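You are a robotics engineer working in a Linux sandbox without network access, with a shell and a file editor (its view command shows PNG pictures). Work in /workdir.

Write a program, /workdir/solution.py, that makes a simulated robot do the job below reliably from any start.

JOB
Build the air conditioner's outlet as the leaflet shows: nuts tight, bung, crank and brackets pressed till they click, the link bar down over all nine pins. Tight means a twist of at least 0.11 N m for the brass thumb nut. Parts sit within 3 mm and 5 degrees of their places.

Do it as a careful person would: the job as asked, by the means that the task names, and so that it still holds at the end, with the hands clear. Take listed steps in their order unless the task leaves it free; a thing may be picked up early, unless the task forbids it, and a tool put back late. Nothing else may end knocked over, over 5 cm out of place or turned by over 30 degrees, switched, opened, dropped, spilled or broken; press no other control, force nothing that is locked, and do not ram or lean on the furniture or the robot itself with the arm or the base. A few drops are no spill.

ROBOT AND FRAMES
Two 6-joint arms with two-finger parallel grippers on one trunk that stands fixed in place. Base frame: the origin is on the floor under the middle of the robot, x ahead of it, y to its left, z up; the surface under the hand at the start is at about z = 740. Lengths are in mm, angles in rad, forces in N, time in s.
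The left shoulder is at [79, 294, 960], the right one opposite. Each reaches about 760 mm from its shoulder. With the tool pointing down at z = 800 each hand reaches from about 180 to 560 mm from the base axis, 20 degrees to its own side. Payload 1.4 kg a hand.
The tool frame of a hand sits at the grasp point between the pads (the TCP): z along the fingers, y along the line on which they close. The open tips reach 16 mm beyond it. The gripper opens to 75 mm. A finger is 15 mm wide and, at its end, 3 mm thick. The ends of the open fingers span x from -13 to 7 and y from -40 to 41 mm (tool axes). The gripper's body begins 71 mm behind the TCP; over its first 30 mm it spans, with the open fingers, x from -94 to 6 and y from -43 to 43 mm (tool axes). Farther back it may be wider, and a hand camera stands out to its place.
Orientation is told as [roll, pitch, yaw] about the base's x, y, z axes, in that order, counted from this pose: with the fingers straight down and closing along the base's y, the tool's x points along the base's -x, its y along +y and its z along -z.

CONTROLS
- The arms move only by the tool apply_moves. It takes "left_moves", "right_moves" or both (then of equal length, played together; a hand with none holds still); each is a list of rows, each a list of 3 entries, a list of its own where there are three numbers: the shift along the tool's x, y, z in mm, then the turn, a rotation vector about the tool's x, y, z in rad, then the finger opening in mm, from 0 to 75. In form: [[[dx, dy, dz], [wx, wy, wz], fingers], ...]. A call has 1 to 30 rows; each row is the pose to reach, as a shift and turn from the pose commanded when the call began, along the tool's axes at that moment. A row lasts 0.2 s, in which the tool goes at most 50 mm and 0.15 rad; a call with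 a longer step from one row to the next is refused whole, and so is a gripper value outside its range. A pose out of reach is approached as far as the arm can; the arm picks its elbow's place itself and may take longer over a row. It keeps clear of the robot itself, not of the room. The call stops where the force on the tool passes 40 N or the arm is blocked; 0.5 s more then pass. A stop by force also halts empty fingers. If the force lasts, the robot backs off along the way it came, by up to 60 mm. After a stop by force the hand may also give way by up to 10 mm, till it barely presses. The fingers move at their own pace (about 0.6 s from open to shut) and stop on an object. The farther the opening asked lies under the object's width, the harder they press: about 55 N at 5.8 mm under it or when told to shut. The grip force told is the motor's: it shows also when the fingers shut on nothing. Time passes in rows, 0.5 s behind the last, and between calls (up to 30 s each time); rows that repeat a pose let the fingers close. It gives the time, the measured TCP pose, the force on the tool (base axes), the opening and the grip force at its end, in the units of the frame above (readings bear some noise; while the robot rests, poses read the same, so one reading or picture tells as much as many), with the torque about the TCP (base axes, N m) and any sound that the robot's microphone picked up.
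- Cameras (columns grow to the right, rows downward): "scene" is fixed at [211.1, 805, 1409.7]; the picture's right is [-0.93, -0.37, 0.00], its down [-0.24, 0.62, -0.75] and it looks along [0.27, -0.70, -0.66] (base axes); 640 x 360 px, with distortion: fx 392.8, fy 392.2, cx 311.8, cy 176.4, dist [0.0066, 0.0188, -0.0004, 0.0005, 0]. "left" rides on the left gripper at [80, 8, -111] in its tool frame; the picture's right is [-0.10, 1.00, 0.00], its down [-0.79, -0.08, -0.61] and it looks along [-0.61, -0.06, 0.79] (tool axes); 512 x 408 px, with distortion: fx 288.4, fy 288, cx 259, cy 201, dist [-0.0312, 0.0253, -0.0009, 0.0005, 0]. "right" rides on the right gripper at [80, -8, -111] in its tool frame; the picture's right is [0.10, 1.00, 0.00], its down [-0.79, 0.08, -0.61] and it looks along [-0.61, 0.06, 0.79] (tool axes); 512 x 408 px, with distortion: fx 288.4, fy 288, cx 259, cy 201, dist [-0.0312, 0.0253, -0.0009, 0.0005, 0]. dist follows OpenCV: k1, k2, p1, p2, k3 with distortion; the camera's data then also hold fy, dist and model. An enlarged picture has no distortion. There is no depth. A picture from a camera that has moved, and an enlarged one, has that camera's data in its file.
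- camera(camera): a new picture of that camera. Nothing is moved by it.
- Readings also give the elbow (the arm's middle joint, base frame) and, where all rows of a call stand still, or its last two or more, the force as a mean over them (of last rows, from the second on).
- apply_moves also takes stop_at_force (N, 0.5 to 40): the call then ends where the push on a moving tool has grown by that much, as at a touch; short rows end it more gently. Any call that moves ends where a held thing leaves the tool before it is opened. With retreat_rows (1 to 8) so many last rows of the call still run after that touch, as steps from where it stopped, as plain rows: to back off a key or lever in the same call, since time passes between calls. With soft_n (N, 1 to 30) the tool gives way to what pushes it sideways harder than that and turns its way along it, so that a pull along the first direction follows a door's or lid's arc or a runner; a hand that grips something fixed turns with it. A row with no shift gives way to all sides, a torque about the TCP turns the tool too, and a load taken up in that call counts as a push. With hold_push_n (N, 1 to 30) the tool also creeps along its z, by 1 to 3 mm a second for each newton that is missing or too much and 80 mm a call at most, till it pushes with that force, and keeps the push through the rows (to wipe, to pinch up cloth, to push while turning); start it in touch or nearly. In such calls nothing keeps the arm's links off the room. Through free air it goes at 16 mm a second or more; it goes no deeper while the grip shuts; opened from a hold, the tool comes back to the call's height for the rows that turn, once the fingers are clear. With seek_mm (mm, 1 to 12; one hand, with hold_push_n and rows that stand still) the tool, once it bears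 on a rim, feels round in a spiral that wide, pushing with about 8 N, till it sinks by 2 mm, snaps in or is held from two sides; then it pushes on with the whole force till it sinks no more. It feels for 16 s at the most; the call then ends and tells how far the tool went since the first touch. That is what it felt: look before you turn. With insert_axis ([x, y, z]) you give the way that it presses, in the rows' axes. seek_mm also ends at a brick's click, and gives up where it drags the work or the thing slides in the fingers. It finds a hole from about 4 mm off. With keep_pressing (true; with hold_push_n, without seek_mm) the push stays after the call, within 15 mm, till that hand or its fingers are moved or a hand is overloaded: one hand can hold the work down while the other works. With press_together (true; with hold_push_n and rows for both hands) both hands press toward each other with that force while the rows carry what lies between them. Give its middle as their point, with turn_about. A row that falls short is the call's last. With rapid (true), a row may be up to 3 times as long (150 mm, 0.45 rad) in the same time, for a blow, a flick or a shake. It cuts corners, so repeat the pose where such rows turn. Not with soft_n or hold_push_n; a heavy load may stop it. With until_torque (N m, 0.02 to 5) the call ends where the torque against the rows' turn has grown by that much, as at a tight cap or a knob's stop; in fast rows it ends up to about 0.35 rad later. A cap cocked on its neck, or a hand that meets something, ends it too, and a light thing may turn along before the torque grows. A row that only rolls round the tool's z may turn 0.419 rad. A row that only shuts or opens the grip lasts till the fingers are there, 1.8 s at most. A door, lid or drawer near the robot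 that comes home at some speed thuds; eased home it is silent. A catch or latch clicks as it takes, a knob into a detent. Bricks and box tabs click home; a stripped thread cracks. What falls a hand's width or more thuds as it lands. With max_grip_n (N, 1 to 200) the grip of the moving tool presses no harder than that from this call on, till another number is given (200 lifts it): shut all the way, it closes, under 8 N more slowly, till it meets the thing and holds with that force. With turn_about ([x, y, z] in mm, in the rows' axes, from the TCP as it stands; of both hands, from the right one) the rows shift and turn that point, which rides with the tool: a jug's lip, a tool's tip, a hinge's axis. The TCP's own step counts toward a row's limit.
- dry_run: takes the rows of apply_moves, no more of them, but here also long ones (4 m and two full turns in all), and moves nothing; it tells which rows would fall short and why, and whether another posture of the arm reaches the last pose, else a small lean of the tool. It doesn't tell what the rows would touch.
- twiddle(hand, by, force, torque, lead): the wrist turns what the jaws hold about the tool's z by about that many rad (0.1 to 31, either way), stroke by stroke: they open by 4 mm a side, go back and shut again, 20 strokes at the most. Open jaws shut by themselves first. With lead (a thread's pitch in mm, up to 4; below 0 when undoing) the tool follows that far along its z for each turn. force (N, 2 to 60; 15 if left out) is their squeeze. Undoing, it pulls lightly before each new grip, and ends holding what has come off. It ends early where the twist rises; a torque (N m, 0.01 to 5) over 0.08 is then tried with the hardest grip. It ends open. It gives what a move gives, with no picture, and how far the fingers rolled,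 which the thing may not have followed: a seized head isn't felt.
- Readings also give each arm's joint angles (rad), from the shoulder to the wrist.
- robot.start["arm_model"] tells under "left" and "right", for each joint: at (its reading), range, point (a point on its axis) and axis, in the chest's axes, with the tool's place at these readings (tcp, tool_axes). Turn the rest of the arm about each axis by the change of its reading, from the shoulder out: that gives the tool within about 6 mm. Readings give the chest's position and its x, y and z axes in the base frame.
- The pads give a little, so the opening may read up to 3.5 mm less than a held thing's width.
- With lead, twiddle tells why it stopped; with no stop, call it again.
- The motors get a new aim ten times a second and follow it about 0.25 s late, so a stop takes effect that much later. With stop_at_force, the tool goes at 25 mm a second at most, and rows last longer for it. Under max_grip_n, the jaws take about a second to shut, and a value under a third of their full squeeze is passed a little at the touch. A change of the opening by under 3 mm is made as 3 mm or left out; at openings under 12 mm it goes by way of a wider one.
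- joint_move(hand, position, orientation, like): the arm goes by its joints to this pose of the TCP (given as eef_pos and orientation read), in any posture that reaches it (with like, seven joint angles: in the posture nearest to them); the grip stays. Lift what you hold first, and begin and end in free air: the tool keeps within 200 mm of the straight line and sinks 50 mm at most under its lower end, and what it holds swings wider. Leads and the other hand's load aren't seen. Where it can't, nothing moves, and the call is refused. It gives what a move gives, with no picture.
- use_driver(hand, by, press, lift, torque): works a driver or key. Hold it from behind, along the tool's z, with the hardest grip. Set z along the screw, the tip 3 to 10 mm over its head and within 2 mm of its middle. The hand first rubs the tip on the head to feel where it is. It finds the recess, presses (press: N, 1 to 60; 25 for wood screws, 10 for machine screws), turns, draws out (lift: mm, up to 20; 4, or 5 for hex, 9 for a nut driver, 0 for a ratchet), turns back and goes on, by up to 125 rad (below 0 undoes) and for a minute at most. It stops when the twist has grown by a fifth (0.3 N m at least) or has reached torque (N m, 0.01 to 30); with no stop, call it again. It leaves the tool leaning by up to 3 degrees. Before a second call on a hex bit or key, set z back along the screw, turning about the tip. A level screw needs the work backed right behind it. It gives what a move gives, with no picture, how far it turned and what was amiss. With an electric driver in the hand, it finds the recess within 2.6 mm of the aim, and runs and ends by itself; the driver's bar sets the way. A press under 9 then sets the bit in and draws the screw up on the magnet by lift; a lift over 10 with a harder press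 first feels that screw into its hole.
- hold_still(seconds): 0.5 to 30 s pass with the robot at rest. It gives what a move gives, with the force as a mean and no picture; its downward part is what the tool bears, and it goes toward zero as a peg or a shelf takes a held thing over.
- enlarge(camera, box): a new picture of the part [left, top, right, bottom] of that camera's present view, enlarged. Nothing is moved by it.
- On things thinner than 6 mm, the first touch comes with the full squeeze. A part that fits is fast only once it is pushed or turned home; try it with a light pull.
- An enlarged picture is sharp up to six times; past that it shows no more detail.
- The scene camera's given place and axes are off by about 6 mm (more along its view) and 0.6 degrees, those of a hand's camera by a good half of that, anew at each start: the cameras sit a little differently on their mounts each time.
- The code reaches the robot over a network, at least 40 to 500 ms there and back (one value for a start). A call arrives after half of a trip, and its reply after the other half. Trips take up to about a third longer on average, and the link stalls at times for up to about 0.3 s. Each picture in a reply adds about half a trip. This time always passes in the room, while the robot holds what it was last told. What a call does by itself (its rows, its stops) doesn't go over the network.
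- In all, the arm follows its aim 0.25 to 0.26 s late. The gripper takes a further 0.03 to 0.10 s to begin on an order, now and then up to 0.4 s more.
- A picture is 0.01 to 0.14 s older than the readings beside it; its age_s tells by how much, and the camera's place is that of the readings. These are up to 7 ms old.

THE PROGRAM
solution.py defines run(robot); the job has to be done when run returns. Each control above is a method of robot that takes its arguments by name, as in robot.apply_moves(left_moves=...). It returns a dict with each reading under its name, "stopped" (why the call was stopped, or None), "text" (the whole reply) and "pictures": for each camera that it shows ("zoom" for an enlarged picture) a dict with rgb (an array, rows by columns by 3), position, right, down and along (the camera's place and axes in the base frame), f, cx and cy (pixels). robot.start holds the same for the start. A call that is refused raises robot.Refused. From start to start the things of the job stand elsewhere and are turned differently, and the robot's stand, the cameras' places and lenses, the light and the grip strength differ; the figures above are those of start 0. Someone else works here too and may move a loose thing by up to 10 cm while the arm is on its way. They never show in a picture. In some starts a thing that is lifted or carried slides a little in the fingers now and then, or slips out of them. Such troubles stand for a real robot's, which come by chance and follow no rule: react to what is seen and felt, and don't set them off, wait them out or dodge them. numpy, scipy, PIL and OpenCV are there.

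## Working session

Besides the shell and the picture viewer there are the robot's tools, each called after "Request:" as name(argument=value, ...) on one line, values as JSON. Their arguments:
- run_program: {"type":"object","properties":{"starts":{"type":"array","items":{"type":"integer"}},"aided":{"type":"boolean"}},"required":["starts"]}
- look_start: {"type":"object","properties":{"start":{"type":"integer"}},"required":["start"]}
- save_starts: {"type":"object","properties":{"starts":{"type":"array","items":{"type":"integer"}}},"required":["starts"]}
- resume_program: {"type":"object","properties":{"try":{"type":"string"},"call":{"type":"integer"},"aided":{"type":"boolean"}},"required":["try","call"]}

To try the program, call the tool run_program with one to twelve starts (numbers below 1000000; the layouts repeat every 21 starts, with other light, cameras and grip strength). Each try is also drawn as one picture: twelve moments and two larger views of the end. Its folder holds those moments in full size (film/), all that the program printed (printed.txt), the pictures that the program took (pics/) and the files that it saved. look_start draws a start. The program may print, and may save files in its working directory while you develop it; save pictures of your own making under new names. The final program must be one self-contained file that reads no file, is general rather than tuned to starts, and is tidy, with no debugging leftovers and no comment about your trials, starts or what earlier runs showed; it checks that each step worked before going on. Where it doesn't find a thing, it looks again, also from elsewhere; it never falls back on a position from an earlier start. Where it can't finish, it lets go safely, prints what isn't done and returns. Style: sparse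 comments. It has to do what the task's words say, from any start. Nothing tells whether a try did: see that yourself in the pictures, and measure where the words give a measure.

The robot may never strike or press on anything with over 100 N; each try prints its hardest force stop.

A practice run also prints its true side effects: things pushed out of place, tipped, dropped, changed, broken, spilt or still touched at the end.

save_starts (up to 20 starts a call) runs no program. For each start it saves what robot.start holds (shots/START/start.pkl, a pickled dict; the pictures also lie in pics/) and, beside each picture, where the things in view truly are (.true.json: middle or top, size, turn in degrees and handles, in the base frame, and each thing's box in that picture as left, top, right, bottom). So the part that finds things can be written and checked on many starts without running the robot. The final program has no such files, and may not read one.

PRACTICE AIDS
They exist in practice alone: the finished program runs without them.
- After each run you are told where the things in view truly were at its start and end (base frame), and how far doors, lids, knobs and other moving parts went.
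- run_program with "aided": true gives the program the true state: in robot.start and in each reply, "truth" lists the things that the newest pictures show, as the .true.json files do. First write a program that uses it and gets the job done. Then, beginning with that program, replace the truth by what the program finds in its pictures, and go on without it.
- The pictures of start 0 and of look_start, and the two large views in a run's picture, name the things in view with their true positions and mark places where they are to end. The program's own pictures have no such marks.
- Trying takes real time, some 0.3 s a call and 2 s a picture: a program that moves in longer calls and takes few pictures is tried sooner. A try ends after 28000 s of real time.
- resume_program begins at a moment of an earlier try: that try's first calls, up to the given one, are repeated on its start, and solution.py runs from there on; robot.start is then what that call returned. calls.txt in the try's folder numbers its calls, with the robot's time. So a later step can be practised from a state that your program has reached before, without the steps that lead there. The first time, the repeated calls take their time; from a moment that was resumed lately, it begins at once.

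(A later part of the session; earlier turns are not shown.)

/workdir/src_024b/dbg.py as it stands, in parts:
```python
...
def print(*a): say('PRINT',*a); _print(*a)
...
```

View /workdir/v/a.jpg

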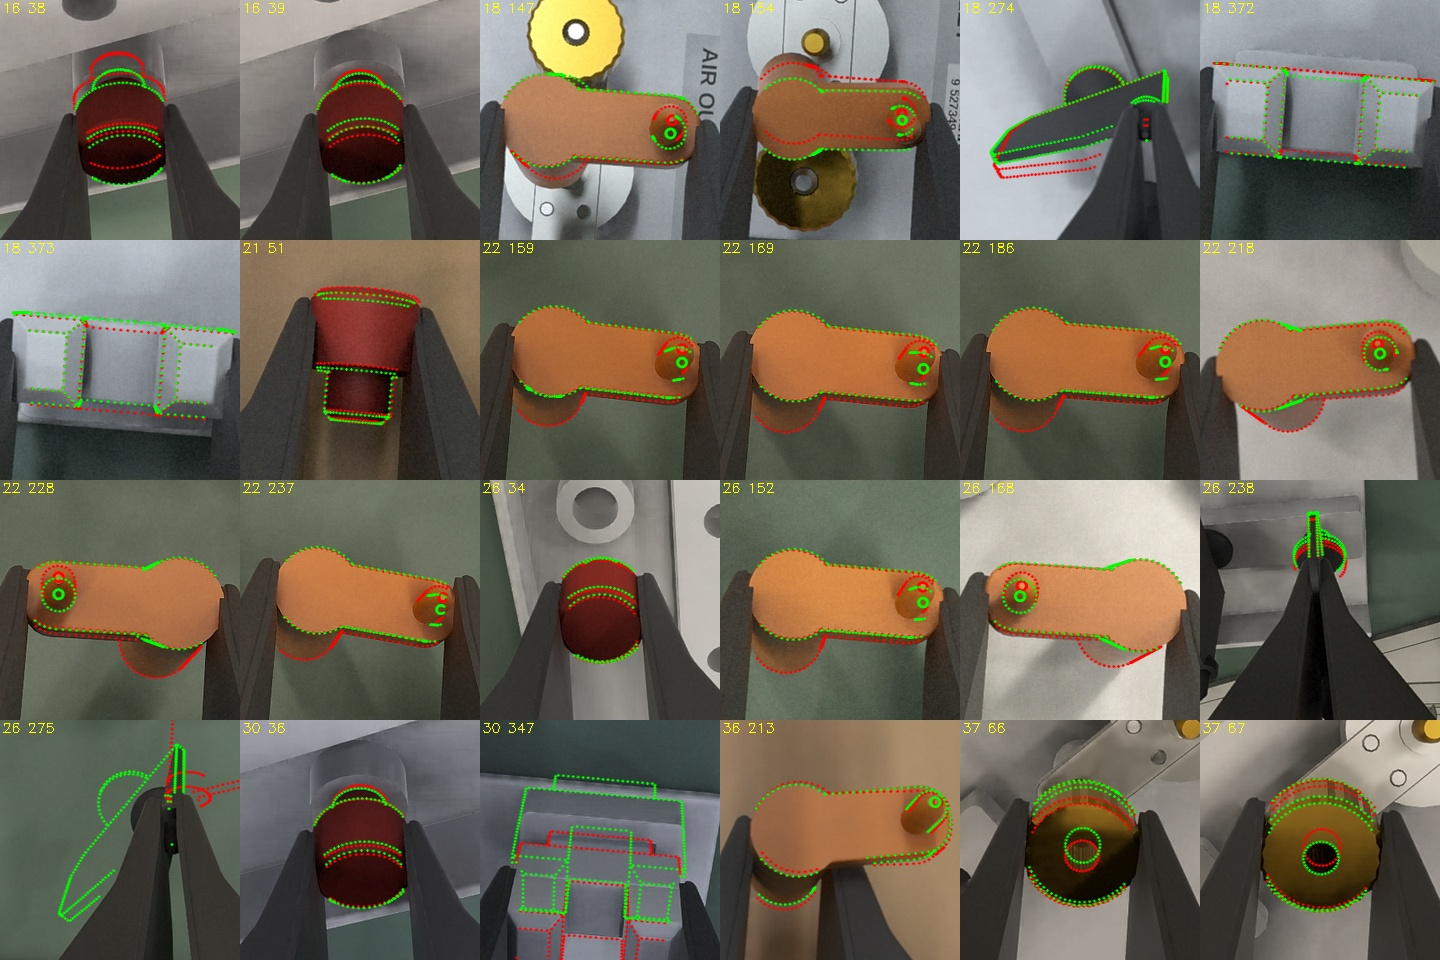

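```bash
cd /workdir && awk '/FIT nut .184/{f=1} f' runs/024_start37/out.txt | grep -v 'trim\|held\|block' | sed -n '8,50p' | sed 's/  */ /g' | cut -c1-120; cat > /tmp/pl.py <<'E'
import glob,re,sys
for f in sorted(glob.glob('runs/%s_*/out.txt'%sys.argv[1])):
    L=open(f).read().split('\n'); out=[]
    for i,l in enumerate(L):
        if ' carry ' in l and l.split()[-1]=='base':
            k=l.split('carry ')[1][:3]; n=0; t=re.findall(r't(\d+)',l.split(' to ')[1])[0]
            for x in L[i+1:]:
                if ' placed' in x or 'PRINT' in x or 'put_back' in x: break
                n+=' see base' in x
            out.append((k,t,n))
    print(f.split('/')[1],' '.join('%s%s:%d'%o for o in out if o[2]>5), '| n',len(out))
E
python /tmp/pl.py 024
```

```text
 576 c301 picked inhand [-1.5 0. -1.6 0.2 -0.1 0.5]
 576 c301 place w 18.6 50.1
 581 c304 v107 see base 0.97/125 s3 [ 0.3 -0.9 1.4 0.1 -0. -0.2] 
 581 c305 v108 see base 0.89/121 s0 [-0.1 -0.1 -0. -0. 0. 0. ] 
 581 c305 at [ 0.2 1.9 38.1] [0.2 0.3 0.1] F [ 8.4 3.6 -1.5]
 584 c307 v109 see base 0.93/94 s10 [-1.3 1.8 0.1 0.1 0. 0.1] 
 584 c307 at [-0.2 -0.9 16.8] [-0.1 0.3 -0.2] F [4.4 2.3 0.8]
 587 c309 v110 see base 0.96/93 s2 [ 0.1 -0.6 -0.2 -0.1 0. -0. ] 
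 587 c309 at [ 0.8 0.5 17.1] [ 0.2 0.1 -0.1] F [ 0.3 0.9 -0.5]
 587 c309 misfit [ 1. 17.2]
 589 c311 v111 see base 0.97/79 s0 [ 0.1 -0.6 -0.6 -0.1 -0. -0.1] 
 589 c311 at [ 0. -0.2 11.5] [ 0. 0.1 -0.1] F [-1. -0.7 1. ]
 589 c311 misfit [ 0.4 11.9]
 593 c314 v112 see base 0.97/140 s0 [-0.4 0.2 0. 0. 0. 0. ] 
 596 c316 v113 see base 0.94/97 s1 [ 0. -0.2 -0.3 -0. -0. -0. ] 
 596 c316 at [ 0.2 0.8 18.7] [ 0.1 0. -0. ] F [-4.1 -2.2 0.5]
 596 c316 misfit [ 0.9 18.7]
 604 c319 v114 see base 0.95/85 s0 [-0.5 -0.3 -1.6 -0.1 0.1 0. ] 
 604 c319 at [ 2.1 0.1 14.7] [-0.2 -0.6 0. ] F [-3.3 -1.4 5.7]
 604 c319 misfit [ 2.4 16.1]
 604 c319 alongray -1.0
 608 c322 v115 see base 0.98/139 s0 [-0.4 0.2 -0. 0. 0. 0.1] 
 611 c324 v116 see base 0.96/94 s1 [ 0.2 0.3 0. 0. -0.1 -0. ] 
 611 c324 at [-0.3 0. 17.5] [-0.3 0. -0.1] F [ 1.1 1. -0.1]
 611 c324 misfit [ 0.2 17.5]
 619 c327 v117 see base 0.93/86 s0 [-0.3 -0.9 -1.2 -0.1 0. 0. ] 
 619 c327 at [ 1.2 0.2 14.1] [-0.1 -0.5 0.2] F [1.2 2.2 5.2]
 619 c327 misfit [ 1.7 15. ]
 619 c327 alongray -0.4
 623 c330 v118 see base 0.98/140 s3 [ 0.3 -0.2 0.9 0.1 -0.1 -0. ] 
 625 c332 v119 see base 0.93/95 s3 [-0.3 0.1 -0.6 0. 0.1 -0. ] 
 625 c332 at [ 0.6 0. 18.7] [-0.3 -0.3 0.1] F [-1.7 -1.2 0.6]
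 625 c332 misfit [ 0.5 18.7]
 634 c335 v120 see base 0.93/86 s0 [-0.4 -0.4 -1.5 -0.1 0.1 0.1] 
 634 c335 at [ 2. -1. 13.4] [-0.2 -0.5 -0. ] F [1.2 0.1 5.3]
 634 c335 misfit [ 2.2 14.5]
 638 c338 v121 see base 0.96/138 s3 [ 0.1 0.4 0.8 0. -0.1 0. ] 
 640 c340 v122 see base 0.91/94 s2 [-0.5 0.1 -0.4 0. 0.1 0. ] 
 640 c340 at [ 1.1 1.5 18.5] [-0.1 -0.3 0.2] F [-0.5 -0.4 -0.1]
 640 c340 misfit [ 1.9 18.5]
 648 c343 v123 see base 0.98/84 s0 [ 0.2 -1.2 -1.7 -0.2 0. -0. ] 
 648 c343 at [ 0.7 1.4 13.3] [-0.2 -0.2 0.1] F [-5.1 -1.8 3.2]
 648 c343 misfit [ 2.6 14.4]
024_start20  | n 0
024_start21 cra10:8 van40:7 van50:9 van45:25 bra10:7 bra0:8 | n 19
024_start22  | n 4
024_start26 bun0:8 cra30:7 van10:6 van20:6 van10:26 | n 13
024_start27 van0:24 | n 13
024_start29  | n 3
024_start30 bra10:7 | n 17
024_start33 mot40:8 nut20:8 | n 3
024_start34 nut0:7 van45:7 lou15:6 | n 19
024_start36  | n 17
024_start37 nut10:6 nut30:27 cra10:10 | n 10
024_start39 mot0:8 van10:7 van10:7 | n 17
```

```bash
cd /workdir; wc -l src/*.py; cat mk.sh build.sh; cat src/job.py
```

```text
   168 src/arm.py
   223 src/belief.py
    85 src/dbg.py
    59 src/e1.py
   529 src/job.py
   174 src/kin.py
   180 src/parts.py
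   409 src/plan.py
   394 src/scene.py
   324 src/see.py
    29 src/x0.py
    24 src/x1.py
    18 src/x10.py
    53 src/x11.py
    17 src/x2.py
    37 src/x3.py
    17 src/x4.py
    24 src/x5.py
    15 src/x6.py
    24 src/x7.py
    22 src/x8.py
    41 src/x9.py
    46 src/xl.py
    73 src/xs.py
  2985 total
#!/bin/bash
# ./mk.sh "{start:[steps]}"  -> debug build
python - "$1" <<'P'
import pickle,sys
only=eval(sys.argv[1] or '{}')
tab=[(pickle.load(open(f'/workdir/shots/{s%21}/start.pkl','rb')),v) for s,v in only.items()]
tab=[(st['left_eef_pos']+st['right_eef_pos'],v) for st,v in tab]
src=''.join(open(f'/workdir/src/{f}.py').read() for f in ('kin see parts belief arm scene plan job dbg '+__import__('os').environ.get('X','')).split())
if tab: src+=f"\ndef ONLY(st):\n    d,v=min(((np.abs(np.array(p)-(list(st['left_eef_pos'])+list(st['right_eef_pos']))).max(),v) for p,v in {tab}),key=lambda x:x[0])\n    return v if d<12 else None\n"
open('/workdir/solution.py','w').write(src)
P
python -m pyflakes solution.py 2>/dev/null; python -c "import ast;ast.parse(open('/workdir/solution.py').read())"
#!/bin/bash
cd /workdir/src; cat $(for f in "$@"; do echo $f.py; done) > ../solution.py


# ---------------------------------------------------------------- the job

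PARKED = ((220, 500, 990), 30)
FINGER_VIEWS = (((420, 100, 900), -10, 10), ((400, 200, 900), -30, 10), ((440, 40, 900), -20, 20))
SURVEY = (((400, 150, 980), -10, 10), ((480, 40, 1000), -50, 20, 20), ((450, 250, 1000), -60, 10, 10),
          ((400, 170, 990), -80, -10, 10), ((310, 240, 990), -40), ((215, 200, 980), -90),
          ((420, 440, 1010), -80, -20, 10), ((460, 390, 990), 110, -10, -10), ((370, 320, 980), 120, 0, -10),
          ((215, 330, 980), 90))
SNAP_TRAVEL = {BUNG: 4.5, CRANK: 3.0, BRACKET: 3.0}
NUDGES = ((0, 0), (0, 0), (0, 0), (1, 0), (-1, 0), (0, 1), (0, -1), (0, 0))
# Sideways shift and rise, counted from the rim, of a part that feels for its hole.
SPIRAL = ([((0.5 + i / 18) * circle(1, 6)[i % 6], 0.5 - i / 8) for i in range(24)] +
          [(np.zeros(2), z) for z in (-3, -3.7, -4.4, -5, -5.1, -5)])
AXES = np.vstack([np.eye(3), -np.eye(3)])
Task = collections.namedtuple('Task', 'kind seat entry')
TASKS = [Task(kind, seat, entry) for kind, seats, entry in STEPS for seat in seats]


class Trouble(Exception):
    """Something didn't go as it was meant to."""


def mirrored(hand, p, yaw, pitch=0, roll=0):
    s = SIDE[hand]
    return aimed((p[0], p[1] * s, p[2]), yaw * s, pitch, roll * s)


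def surroundings(kind, T, margin):
    box = np.stack(np.meshgrid(*zip(kind.low - margin, kind.high + margin)), -1).reshape(-1, 3)
    return apply(T, box)


def misfit(kind, T, goal):
    """How far the part's foot lies beside its goal and over it, each at worst."""
    foot = level(oblong(kind.low[0], kind.high[0], kind.low[1], kind.high[1]) * (1 if kind in (BAR, LOUVRE) else 0.5), 0)
    d = apply(T, foot) - apply(goal, foot)
    return np.hypot(d[:, 0], d[:, 1]).max(), d[:, 2].max()


def in_place(kind, T, seat):
    d = inv(seat) @ T
    yaw = wrap(heading(d) / DEG, kind.turn) if kind.turn else 0
    beside, over = misfit(kind, d, rot_z(heading(d) - yaw * DEG))
    return beside < 2.7 and over < 2.5 + LEFT_AT[NUT] * (kind is NUT) and abs(yaw) < 4 and tilt(d) < 4.5 * DEG


class Job:
    def __init__(self, robot):
        self.belief = Belief(robot.start)
        self.scene = Scene(self.belief)
        self.planner, self.refused = Planner(self.scene), robot.Refused
        self.arms = {hand: Arm(robot, hand, self.belief) for hand in SIDE}
        self.busy = sorted(SIDE, key=lambda hand: abs(self.arms[hand].read[1, 3]))

    # ------------------------------------------------------------ getting about

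    def use(self, hand):
        """That arm, with the other one out of its way."""
        for other in [h for h in self.busy if h != hand]:
            self.travel(self.arms[other], mirrored(other, *PARKED), 75)
            self.busy.remove(other)
        self.busy = [hand] * (hand is not None)
        return self.arms.get(hand)

    def travel(self, arm, T, opening=None):
        for _ in range(3):
            way = self.planner.way(arm, T, opening or 0)
            if arm.swing(way[:-1]) and arm.swing(way[-1:], 4, opening):
                return arm.trim()
            if arm.held:
                self.check_load(arm)
        raise Trouble('the arm was stopped on its way')

    def go(self, arm, T, step, stir=0, **how):
        if not arm.line(T, step, stir, **how):
            if arm.held:
                self.check_load(arm)
            raise Trouble('the arm was stopped')

    def hover(self, arm, T, step=6, **how):
        self.go(arm, T, step, 6, **how)
        if arm.force[2] < 4:
            arm.trim()

    def hit(self, arm, T):
        """Brings the tool to T, and rather a little too low than too high."""
        lower = 0.0
        for _ in range(4):
            miss = (arm.pose() - T)[:3, 3]
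            if np.hypot(*miss[:2]) < 0.9 and -1.5 < miss[2] < 0.4 + lower / 2:
                return
            lower = np.clip(lower + 0.6 * miss[2], 0, 1.5)
            self.go(arm, raised(T, -lower), 2, 5)

    # ------------------------------------------------------------ looking

    def calibrate(self, arm):
        for view in FINGER_VIEWS:
            self.travel(arm, mirrored(arm.hand, *view), 75)
            views = [arm.look()] + [arm.look(apply(arm.pose(), [(0, y, 4)]), 4) for y in (-38, 38)]
            if self.belief.match_fingers(arm.hand, views):
                return
        raise Trouble('the fingers do not show in their camera')

    def survey(self, first=False):
        views = []
        for hand in sorted(SIDE, key=lambda h: h not in self.busy):
            arm = self.use(hand)
            if first:
                self.calibrate(arm)
            for view in SURVEY:
                self.travel(arm, mirrored(hand, *view), 75)
                views.append(arm.look())
        self.scene.study(views)
        if self.scene.base is None:
            raise Trouble('the base was not found')

    def approach(self, hand, p, which=0):
        """Brings a camera, if it can be that hand's, close to p."""
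        for hand in sorted(SIDE, key=lambda h: h != hand):
            Ts = self.planner.vantages(hand, p)
            if len(Ts):
                arm = self.use(hand)
                self.travel(arm, Ts[min(which * 7, len(Ts) - 1)], 75)
                return arm
        raise Trouble('no camera gets near enough')

    def spot(self, view, board, slip=None):
        """Whether the board shows in the picture; where the louvre hides the base, the link bar stands in for it."""
        good = False
        if view.load and view.load.kind is LOUVRE and board.kind is BASE:
            for bar in [t for t in self.scene.all(BAR) if t.seat is not None]:
                self.belief.put(bar, board.T @ bar.seat, (0.7, 0.5, 0.5, 1, 0.2, 0.15), board.T, board)
                good = self.scene.see(view, bar, 0.7).good
                self.belief.forget(bar)
        return self.scene.see(view, board, 0.6, None if good else slip).good or good

    def sight(self, arm, board):
        """Makes sure of where the base or a block lies; says whether it is about where it was."""
        self.belief.loosen(board, (1.5, 1.5, 0, 0, 0, 0.5))
        if self.spot(arm.look(), board, (8, 8, 0, 0, 0, 3)):
            return True
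        for view in SURVEY[:4]:
            self.travel(arm, mirrored(arm.hand, *view))
            view = arm.look()
            if self.scene.find_large(board.kind, [view], 0.6) and self.scene.see(view, board, 0.65).good:
                break
        return False

    def expect(self, arm, board):
        if board and not self.sight(arm, board):
            raise Trouble('the %s does not lie as it did' % board.kind.name)

    def inspect(self, thing, hand):
        """Makes sure where and how a loose part lies."""
        kind = thing.kind
        for which in range(2):
            arm = self.approach(hand, thing.middle(), which)
            view = arm.look()
            self.scene.review(view)
            if thing not in self.scene.things:
                break
            if kind in SMALL:
                view = arm.look(thing.middle() + (kind.radius + 18) * AXES, 4)
            if thing.lodged or kind not in SMALL:
                self.belief.loosen(thing, (2, 2, 0.2, 0.3, 0.3, 4) if kind in SMALL else (4, 4, 1, 0.5, 0.3, 1))
                if self.scene.see(view, thing, 0.7).good:
                    return
            if kind in SMALL and self.scene.examine(view, thing):
                return
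        self.scene.mistaken.append((kind, thing.middle()))
        self.scene.forget(thing)
        raise Trouble('the %s is not where it seemed to be' % kind.name)

    def search(self, kind, near):
        """Looks for a missing part, first around the given places."""
        for p in near:
            if not self.scene.loose(kind):
                view = self.approach(nearest_hand(p), p, 3).look()
                self.scene.review(view)
                if kind not in SMALL:
                    self.scene.find_large(kind, [view], 0.7)
        if not self.scene.loose(kind):
            self.survey()

    def check_load(self, arm, view=None):
        """Sees how the part sits in the fingers now."""
        thing = arm.held
        if arm.dropped or arm.width < arm.grip_width / 2:
            self.belief.reframe(thing, arm.hand, arm.q, arm.pose(), False)
            self.scene.forget(thing)
            arm.held = None
            arm.line(raised(arm.pose(), 30), 8, 2)
            raise Trouble('the %s has slipped out of the fingers' % thing.kind.name)
        view = view or arm.look(surroundings(thing.kind, arm.pose() @ thing.T, 8))
        self.belief.loosen(thing, (0.15, 0.05, 0.15, 0.1, 0.4, 0.1), np.zeros(3))
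        self.scene.see(view, thing, 0.5, (3, 0.3, 3, 1, 8, 1))

    def read_seat(self, arm, thing, guess):
        """Where the part sits on the base as this camera sees it, or None if it doesn't show there."""
        base, kind = self.scene.base, thing.kind
        view = arm.look(surroundings(kind, base.T @ guess, 16), 4)
        self.scene.see(view, base, 0.6)
        spread = (1.5, 1.5, 3, 1.5, 1.5, 4 if kind.turn else 0.1) if kind in SMALL else (1.5, 1.5, 3, 2, 0.8, 0.4)
        self.belief.put(thing, base.T @ guess, spread, base.T, base)
        return inv(base.T) @ thing.T if self.scene.see(view, thing, 0.6).good else None

    def measure(self, hand, thing, guess, seat):
        """The part's pose on the base; a doubtful one is looked at again from elsewhere."""
        sits = None
        for which in range(-1, 3):
            p = apply(self.scene.base.T @ guess, thing.kind.middle)
            if which >= 0 or hand in self.busy and self.arms[hand].sees(p):
                arm = self.arms[hand] if which < 0 else self.approach(hand, p, which)
                seen = self.read_seat(arm, thing, guess) if self.sight(arm, self.scene.base) else None
                if seen is not None and (sits is not None or in_place(thing.kind, seen, seat)):
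                    return seen
                sits = sits if seen is None else seen
        return sits

    # ------------------------------------------------------------ picking and placing

    def pick(self, arm, thing, leg):
        kind, grip = thing.kind, thing.T @ leg.G
        opening = self.planner.opening(thing, grip, leg.first_clear)
        clear = apply(thing.T, kind.shape.corners)[:, 2].max() - apply(grip, CLOUD)[:, 2].min() + 5
        self.travel(arm, raised(grip, clear + 25), min(leg.width + 40, 75))
        for rise in (clear, 0):
            found = self.scene.see(arm.look(surroundings(kind, thing.T, 15), 4), thing, 0.45)
            if found.shown and not found.good:
                raise Trouble('the %s does not lie as it did' % kind.name)
            if rise:
                self.hover(arm, raised(thing.T @ leg.G, rise), 12, opening=opening)
        self.go(arm, thing.T @ leg.G, 5, 6)
        self.scene.see(arm.look(surroundings(kind, thing.T, 8)), thing)
        self.hit(arm, thing.T @ leg.G)
        self.belief.reframe(thing, arm.hand, arm.q, arm.pose(), True)
        arm.held, arm.dropped, thing.lodged = thing, False, False
        arm.fingers(0, max_grip_n=200)
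        arm.grip_width = arm.width
        centre = apply(thing.T, leg.centre)
        thing.T = shift(y=-centre[1]) @ thing.T
        self.belief.loosen(thing, (0.4, 0.2, 0.4, 1, 2, 1.5), centre)
        if not -3.6 < arm.width - leg.width < 1.5 or arm.width < 0.7:
            self.release(arm, max(leg.first_clear, arm.width))
            raise Trouble('the fingers did not close on the %s' % kind.name)
        start = arm.pose()
        self.go(arm, raised(start, 14), 3.5)
        self.go(arm, raised(start, 40), 13, 2)
        self.check_load(arm)

    def release(self, arm, clear):
        thing, T = arm.held, arm.pose()
        self.belief.reframe(thing, arm.hand, arm.q, T, False)
        self.belief.loosen(thing, (1, 1, 2, 2, 2, 2 * bool(thing.kind.turn)))
        arm.held = None
        arm.fingers(self.planner.opening(thing, T, clear), 2)
        arm.line(raised(T, 35), 7, 2)

    def watch(self, arm, anchor, goal):
        """One picture of the held part together with where it is to go."""
        thing = arm.held
        view = arm.look(np.vstack([surroundings(thing.kind, T, 14) for T in (arm.pose() @ thing.T, goal)]), 3.5)
        if anchor:
            self.spot(view, anchor)
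        self.check_load(arm, view)

    def place(self, arm, site, onto):
        """Lowers the held part onto the site, or into it."""
        thing, kind, entry = arm.held, arm.held.kind, site.entry
        seated = site.anchor is self.scene.base
        clicks = seated and kind in CLICKING
        last = SNAP_TRAVEL[kind] if clicks else LEFT_AT[kind] - 0.7 if seated else 0.3

        def goal(rise=0.0, nudge=(0, 0)):
            return self.planner.world(site) @ shift(*nudge, rise) @ onto

        def aim(*how):
            return goal(*how) @ inv(thing.T)

        def offset():
            return misfit(kind, arm.pose() @ thing.T, goal())

        def depth():
            with self.belief.trial():
                self.belief.loosen(site.anchor, (2, 2, 3, 1, 1, 1), goal()[:3, 3])
                self.watch(arm, site.anchor, goal())
                beside, over = offset()
            return entry - over, beside

        if not self.planner.possible(arm, aim(last)):
            raise Trouble('the %s has turned too far in the fingers' % kind.name)
        self.travel(arm, raised(aim(), entry + 25))
        self.expect(arm, site.anchor)
        self.watch(arm, site.anchor, goal())
        if not entry:
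            self.hover(arm, raised(aim(), 8), 8)
            self.watch(arm, site.anchor, goal())
            return arm.line(raised(aim(), -0.7), 1.5, 3)
        presses = 0
        for attempt, nudge in enumerate(NUDGES):
            for _ in range(3):
                command = arm.aim(aim(entry + 3, nudge))
                self.hover(arm, aim(entry + 3, nudge))
                self.watch(arm, site.anchor, goal())
                if gap(command, arm.aim(aim(entry + 3, nudge)))[0] < 1.5 and offset()[0] < 2 + any(nudge):
                    break
            if attempt:
                arm.play([arm.aim(aim(entry + rise, aside + nudge)) for aside, rise in SPIRAL])
            arm.line(aim(entry - (5 if kind in SMALL else 8), nudge), 1.5, 3)
            sunk, beside = depth()
            if sunk > 3 or clicks and kind is BUNG and sunk > 0.3 and beside < 2.5:
                arm.line(aim(last), 2, 3)
                thing.fast = clicks and arm.press((arm.pose() @ thing.T)[:3, 3], 35, SNAP_TRAVEL[kind] + 1)
                if thing.fast or not clicks:
                    return
                presses += 1
            elif kind in SMALL and arm.force[2] > 3 and abs(sunk - 0.3) > 0.6:
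                # The part rests on the rim, so it is nearer to the camera or farther from it than it seems.
                self.belief.lift_along_ray(thing, arm.hand, arm.pose(), np.clip(0.6 * (sunk - 0.3), -1, 1))
            self.go(arm, aim(entry + 6), 3)
            self.hover(arm, arm.spun(aim(entry + 12), 0.006), 3)
            self.expect(arm, site.anchor)
            if presses > 2 or not self.planner.possible(arm, aim(last)):
                break
        raise Trouble('the %s does not go in' % kind.name)

    def put_back(self, arm, home, leg):
        try:
            self.place(arm, home, np.eye(4))
        except Trouble:
            if arm.held:
                T, corners = self.planner.world(home), arm.held.kind.shape.corners
                self.travel(arm, raised(T @ leg.G, home.entry + 30))
                height = apply(arm.pose() @ arm.held.T, corners)[:, 2].min() - apply(T, corners)[:, 2].min()
                arm.line(raised(arm.pose(), home.entry - min(height, 33 + home.entry)), 3, 3)
        if arm.held:
            self.release(arm, leg.first_clear)

    def carry(self, thing, leg):
        """One pick and place. A part that can't be placed goes back to where it was."""
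        arm, home, site = self.use(leg.hand), self.planner.home(thing), leg.site
        try:
            self.pick(arm, thing, leg)
            arm.clicked = False
            self.place(arm, site, leg.onto)
        except Trouble:
            self.planner.shun(leg)
            if arm.held:
                self.put_back(arm, home, leg)
            raise
        self.release(arm, leg.last_clear)
        thing.lodged = site.entry > 0
        if thing.lodged:
            T = self.planner.world(site)
            self.belief.put(thing, T @ leg.onto, (0.5, 0.5, 0.4, 0.4, 0.4, 2), T, site.anchor)

    # ------------------------------------------------------------ nuts

    def tighten(self, nut, seat):
        base = self.scene.base
        plan = self.planner.stroke(nut, apply(base.T @ seat, (0, 0, 9.8)))
        if plan is None:
            raise Trouble('there is no room to turn the nut')
        hand, pitch, pad, first, last = plan
        arm, height = self.use(hand), (nut.seat - seat)[2, 3]

        def stud():
            return apply(base.T @ seat, (0, 0, 0))[:2]

        def grip(yaw, at, lower=0.0):
            return aimed((*at, TABLE + seat[2, 3] + height + 9.8 - lower), yaw, pitch) @ pose(-pad)

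        def sweep(a, b, step):
            return np.linspace(a, b, math.ceil(abs(a - b) / step) + 1)[1:]

        def sight():
            nonlocal height
            self.expect(arm, base)
            sits = self.read_seat(arm, nut, raised(seat, height))
            self.belief.forget(nut)
            if sits is not None:
                height = (sits - seat)[2, 3]
            nut.seat = raised(seat, height)

        def wrench(yaws, at):
            """Turns on with the hardest grip, leaning on the nut; says whether the twist has risen far enough."""
            def leaning(yaw, push):
                q = joints(hand, arm.aim(grip(yaw, at)))
                return forward(hand, q + push * arm.leverage(q, vec(*at, TABLE + seat[2, 3])) * self.belief.flex(hand))

            before = heading(base.T)
            arm.fingers(0, max_grip_n=200)
            arm.play([leaning(yaws[0], push) for push in (3, 6, 9, 11, 12, 13, 14)])
            stopped = not arm.play([leaning(yaw, 14) for yaw in yaws], until_torque=0.18)
            twist = arm.reply[hand + '_ft_torque'][2]
            arm.fingers(NUT_OPENING, 2)
            arm.line(raised(arm.pose(), 30), 8, 2)
            self.sight(arm, base)
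            return stopped or twist > 0.24 or abs(wrap(heading(base.T) - before)) > 2.5 * DEG

        self.travel(arm, raised(grip(first, stud()), 25), NUT_OPENING)
        sight()
        at, drift, span = None, np.zeros(2), 8
        for _ in range(int(3600 / (first - last)) + 6):
            self.hover(arm, grip(first, stud()), 5)
            sight()
            self.hit(arm, grip(first, stud()))
            arm.fingers(0, max_grip_n=20)
            # A stroke that dragged the base is steered the other way next time.
            drift = drift if at is None else np.clip(drift + 0.6 * (stud() - at), -3, 3)
            at = stud()
            free = arm.play([arm.aim(grip(yaw, at - drift * (first - yaw) / (first - last), (first - yaw) / 360))
                             for yaw in sweep(first, last, 7)], until_torque=0.09)
            now = first - wrap(first - heading(arm.pose() @ DOWN) / DEG - 90, 360) - 90
            height -= (first - now) / 360
            if not free and height < 1.8 and now - span > last:
                nut.fast = wrench(sweep(now + 1.5, now - span, 1.5), at)
                if nut.fast:
                    return
                at, span = None, min(span + 4, (first - last) / 2)
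                self.travel(arm, raised(grip(first, stud()), 25))
            else:
                arm.fingers(NUT_OPENING)
                arm.play([arm.aim(grip(yaw, stud())) for yaw in sweep(now, first, 7.5)])
        raise Trouble('the nut does not come tight')

    # ------------------------------------------------------------ steps

    def occupant(self, task):
        return next((t for t in self.scene.all(task.kind) if t.seat is not None and gap(t.seat, task.seat)[0] < 12), None)

    def done(self, task):
        thing = self.occupant(task)
        return thing is not None and (thing.fast or task.kind not in CLICKING + (NUT,))

    def target(self, task):
        """The task's seat; the crank's follows the motor, which has some play on its studs."""
        motor = self.occupant(TASKS[1])
        if task.kind is CRANK and motor:
            self.settle(nearest_hand(motor.middle()), motor, motor.seat, motor.seat)
            return shift(*motor.seat[:2, 3], task.seat[2, 3])
        return task.seat

    def settle(self, hand, thing, guess, seat):
        """Measures a part on the base, and counts it as fitted or as loose."""
        thing.seat = guess
        sits = self.measure(hand, thing, guess, seat)
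        held_fast = thing.fast or thing.kind is MOTOR and any(nut.fast for nut in self.scene.all(NUT))
        if not held_fast and (sits is None or not in_place(thing.kind, sits, seat)):
            thing.seat, thing.lodged = None, sits is not None
            self.belief.put(thing, self.scene.base.T @ (guess if sits is None else sits), (1, 1, 1, 1, 1, 2), on=self.scene.base)
            raise Trouble('the %s does not sit in its place' % thing.kind.name)
        thing.seat = guess if sits is None else sits
        self.belief.forget(thing)

    def choose(self, kind, goal):
        """The loose part that is easiest to bring there, and a hand to look at it."""
        options = []
        for thing in self.scene.loose(kind):
            leg = self.planner.leg(thing, goal, detours=False)
            far = gap(thing.T, self.planner.world(goal))[0]
            options.append(((leg.cost if leg else 50) + far / 500, thing, leg.hand if leg else nearest_hand(thing.middle())))
        return min(options, key=lambda o: o[0])[1:]

    def fit(self, task):
        kind, thing, near, troubles = task.kind, None, [], 0
        goal = Site(self.target(task), self.scene.base, task.entry, 0)
        spare = [t.seat for t in TASKS if t.kind is kind and t is not task and not self.occupant(t)]
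        self.planner.shunned.clear()
        for _ in range(14):
            try:
                if kind is NUT and self.occupant(task):
                    self.tighten(self.occupant(task), task.seat)
                if self.done(task) or troubles > 5:
                    break
                if thing not in self.scene.things:
                    self.search(kind, near)
                    if not self.scene.loose(kind):
                        break
                    thing, hand = self.choose(kind, goal)
                near = [thing.middle()]
                self.inspect(thing, hand)
                leg = self.planner.leg(thing, goal, spare)
                if leg is None:
                    raise Trouble('no grip reaches the %s and its place' % kind.name)
                hand = leg.hand
                try:
                    self.carry(thing, leg)
                finally:
                    near.insert(0, vec(*thing.middle()[:2], TABLE))
                if leg.site is goal:
                    self.settle(hand, thing, raised(goal.T @ leg.onto, LEFT_AT[NUT] * (kind is NUT)), task.seat)
            except Trouble as trouble:
                print('again:', trouble)
                troubles += 1
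        return self.done(task)

    def recheck(self, kind):
        """Parts that only stand in their holes may have been turned or lifted since."""
        for task in [t for t in TASKS if t.kind is kind]:
            thing = self.occupant(task)
            try:
                self.settle(self.busy[0], thing, thing.seat, task.seat)
            except Trouble as trouble:
                print('again:', trouble)
                if not self.fit(task):
                    return False
        return True

    def run(self):
        try:
            self.use(None)
            self.survey(True)
            for task in TASKS:
                if task.kind is BAR and not self.recheck(VANE) or not self.fit(task):
                    break
        except (Trouble, self.refused) as trouble:
            print('stopped:', trouble)
        for task in TASKS:
            if not self.done(task):
                print('not done:', task.kind.name)
        self.use(None)


def run(robot):
    Job(robot).run()
```

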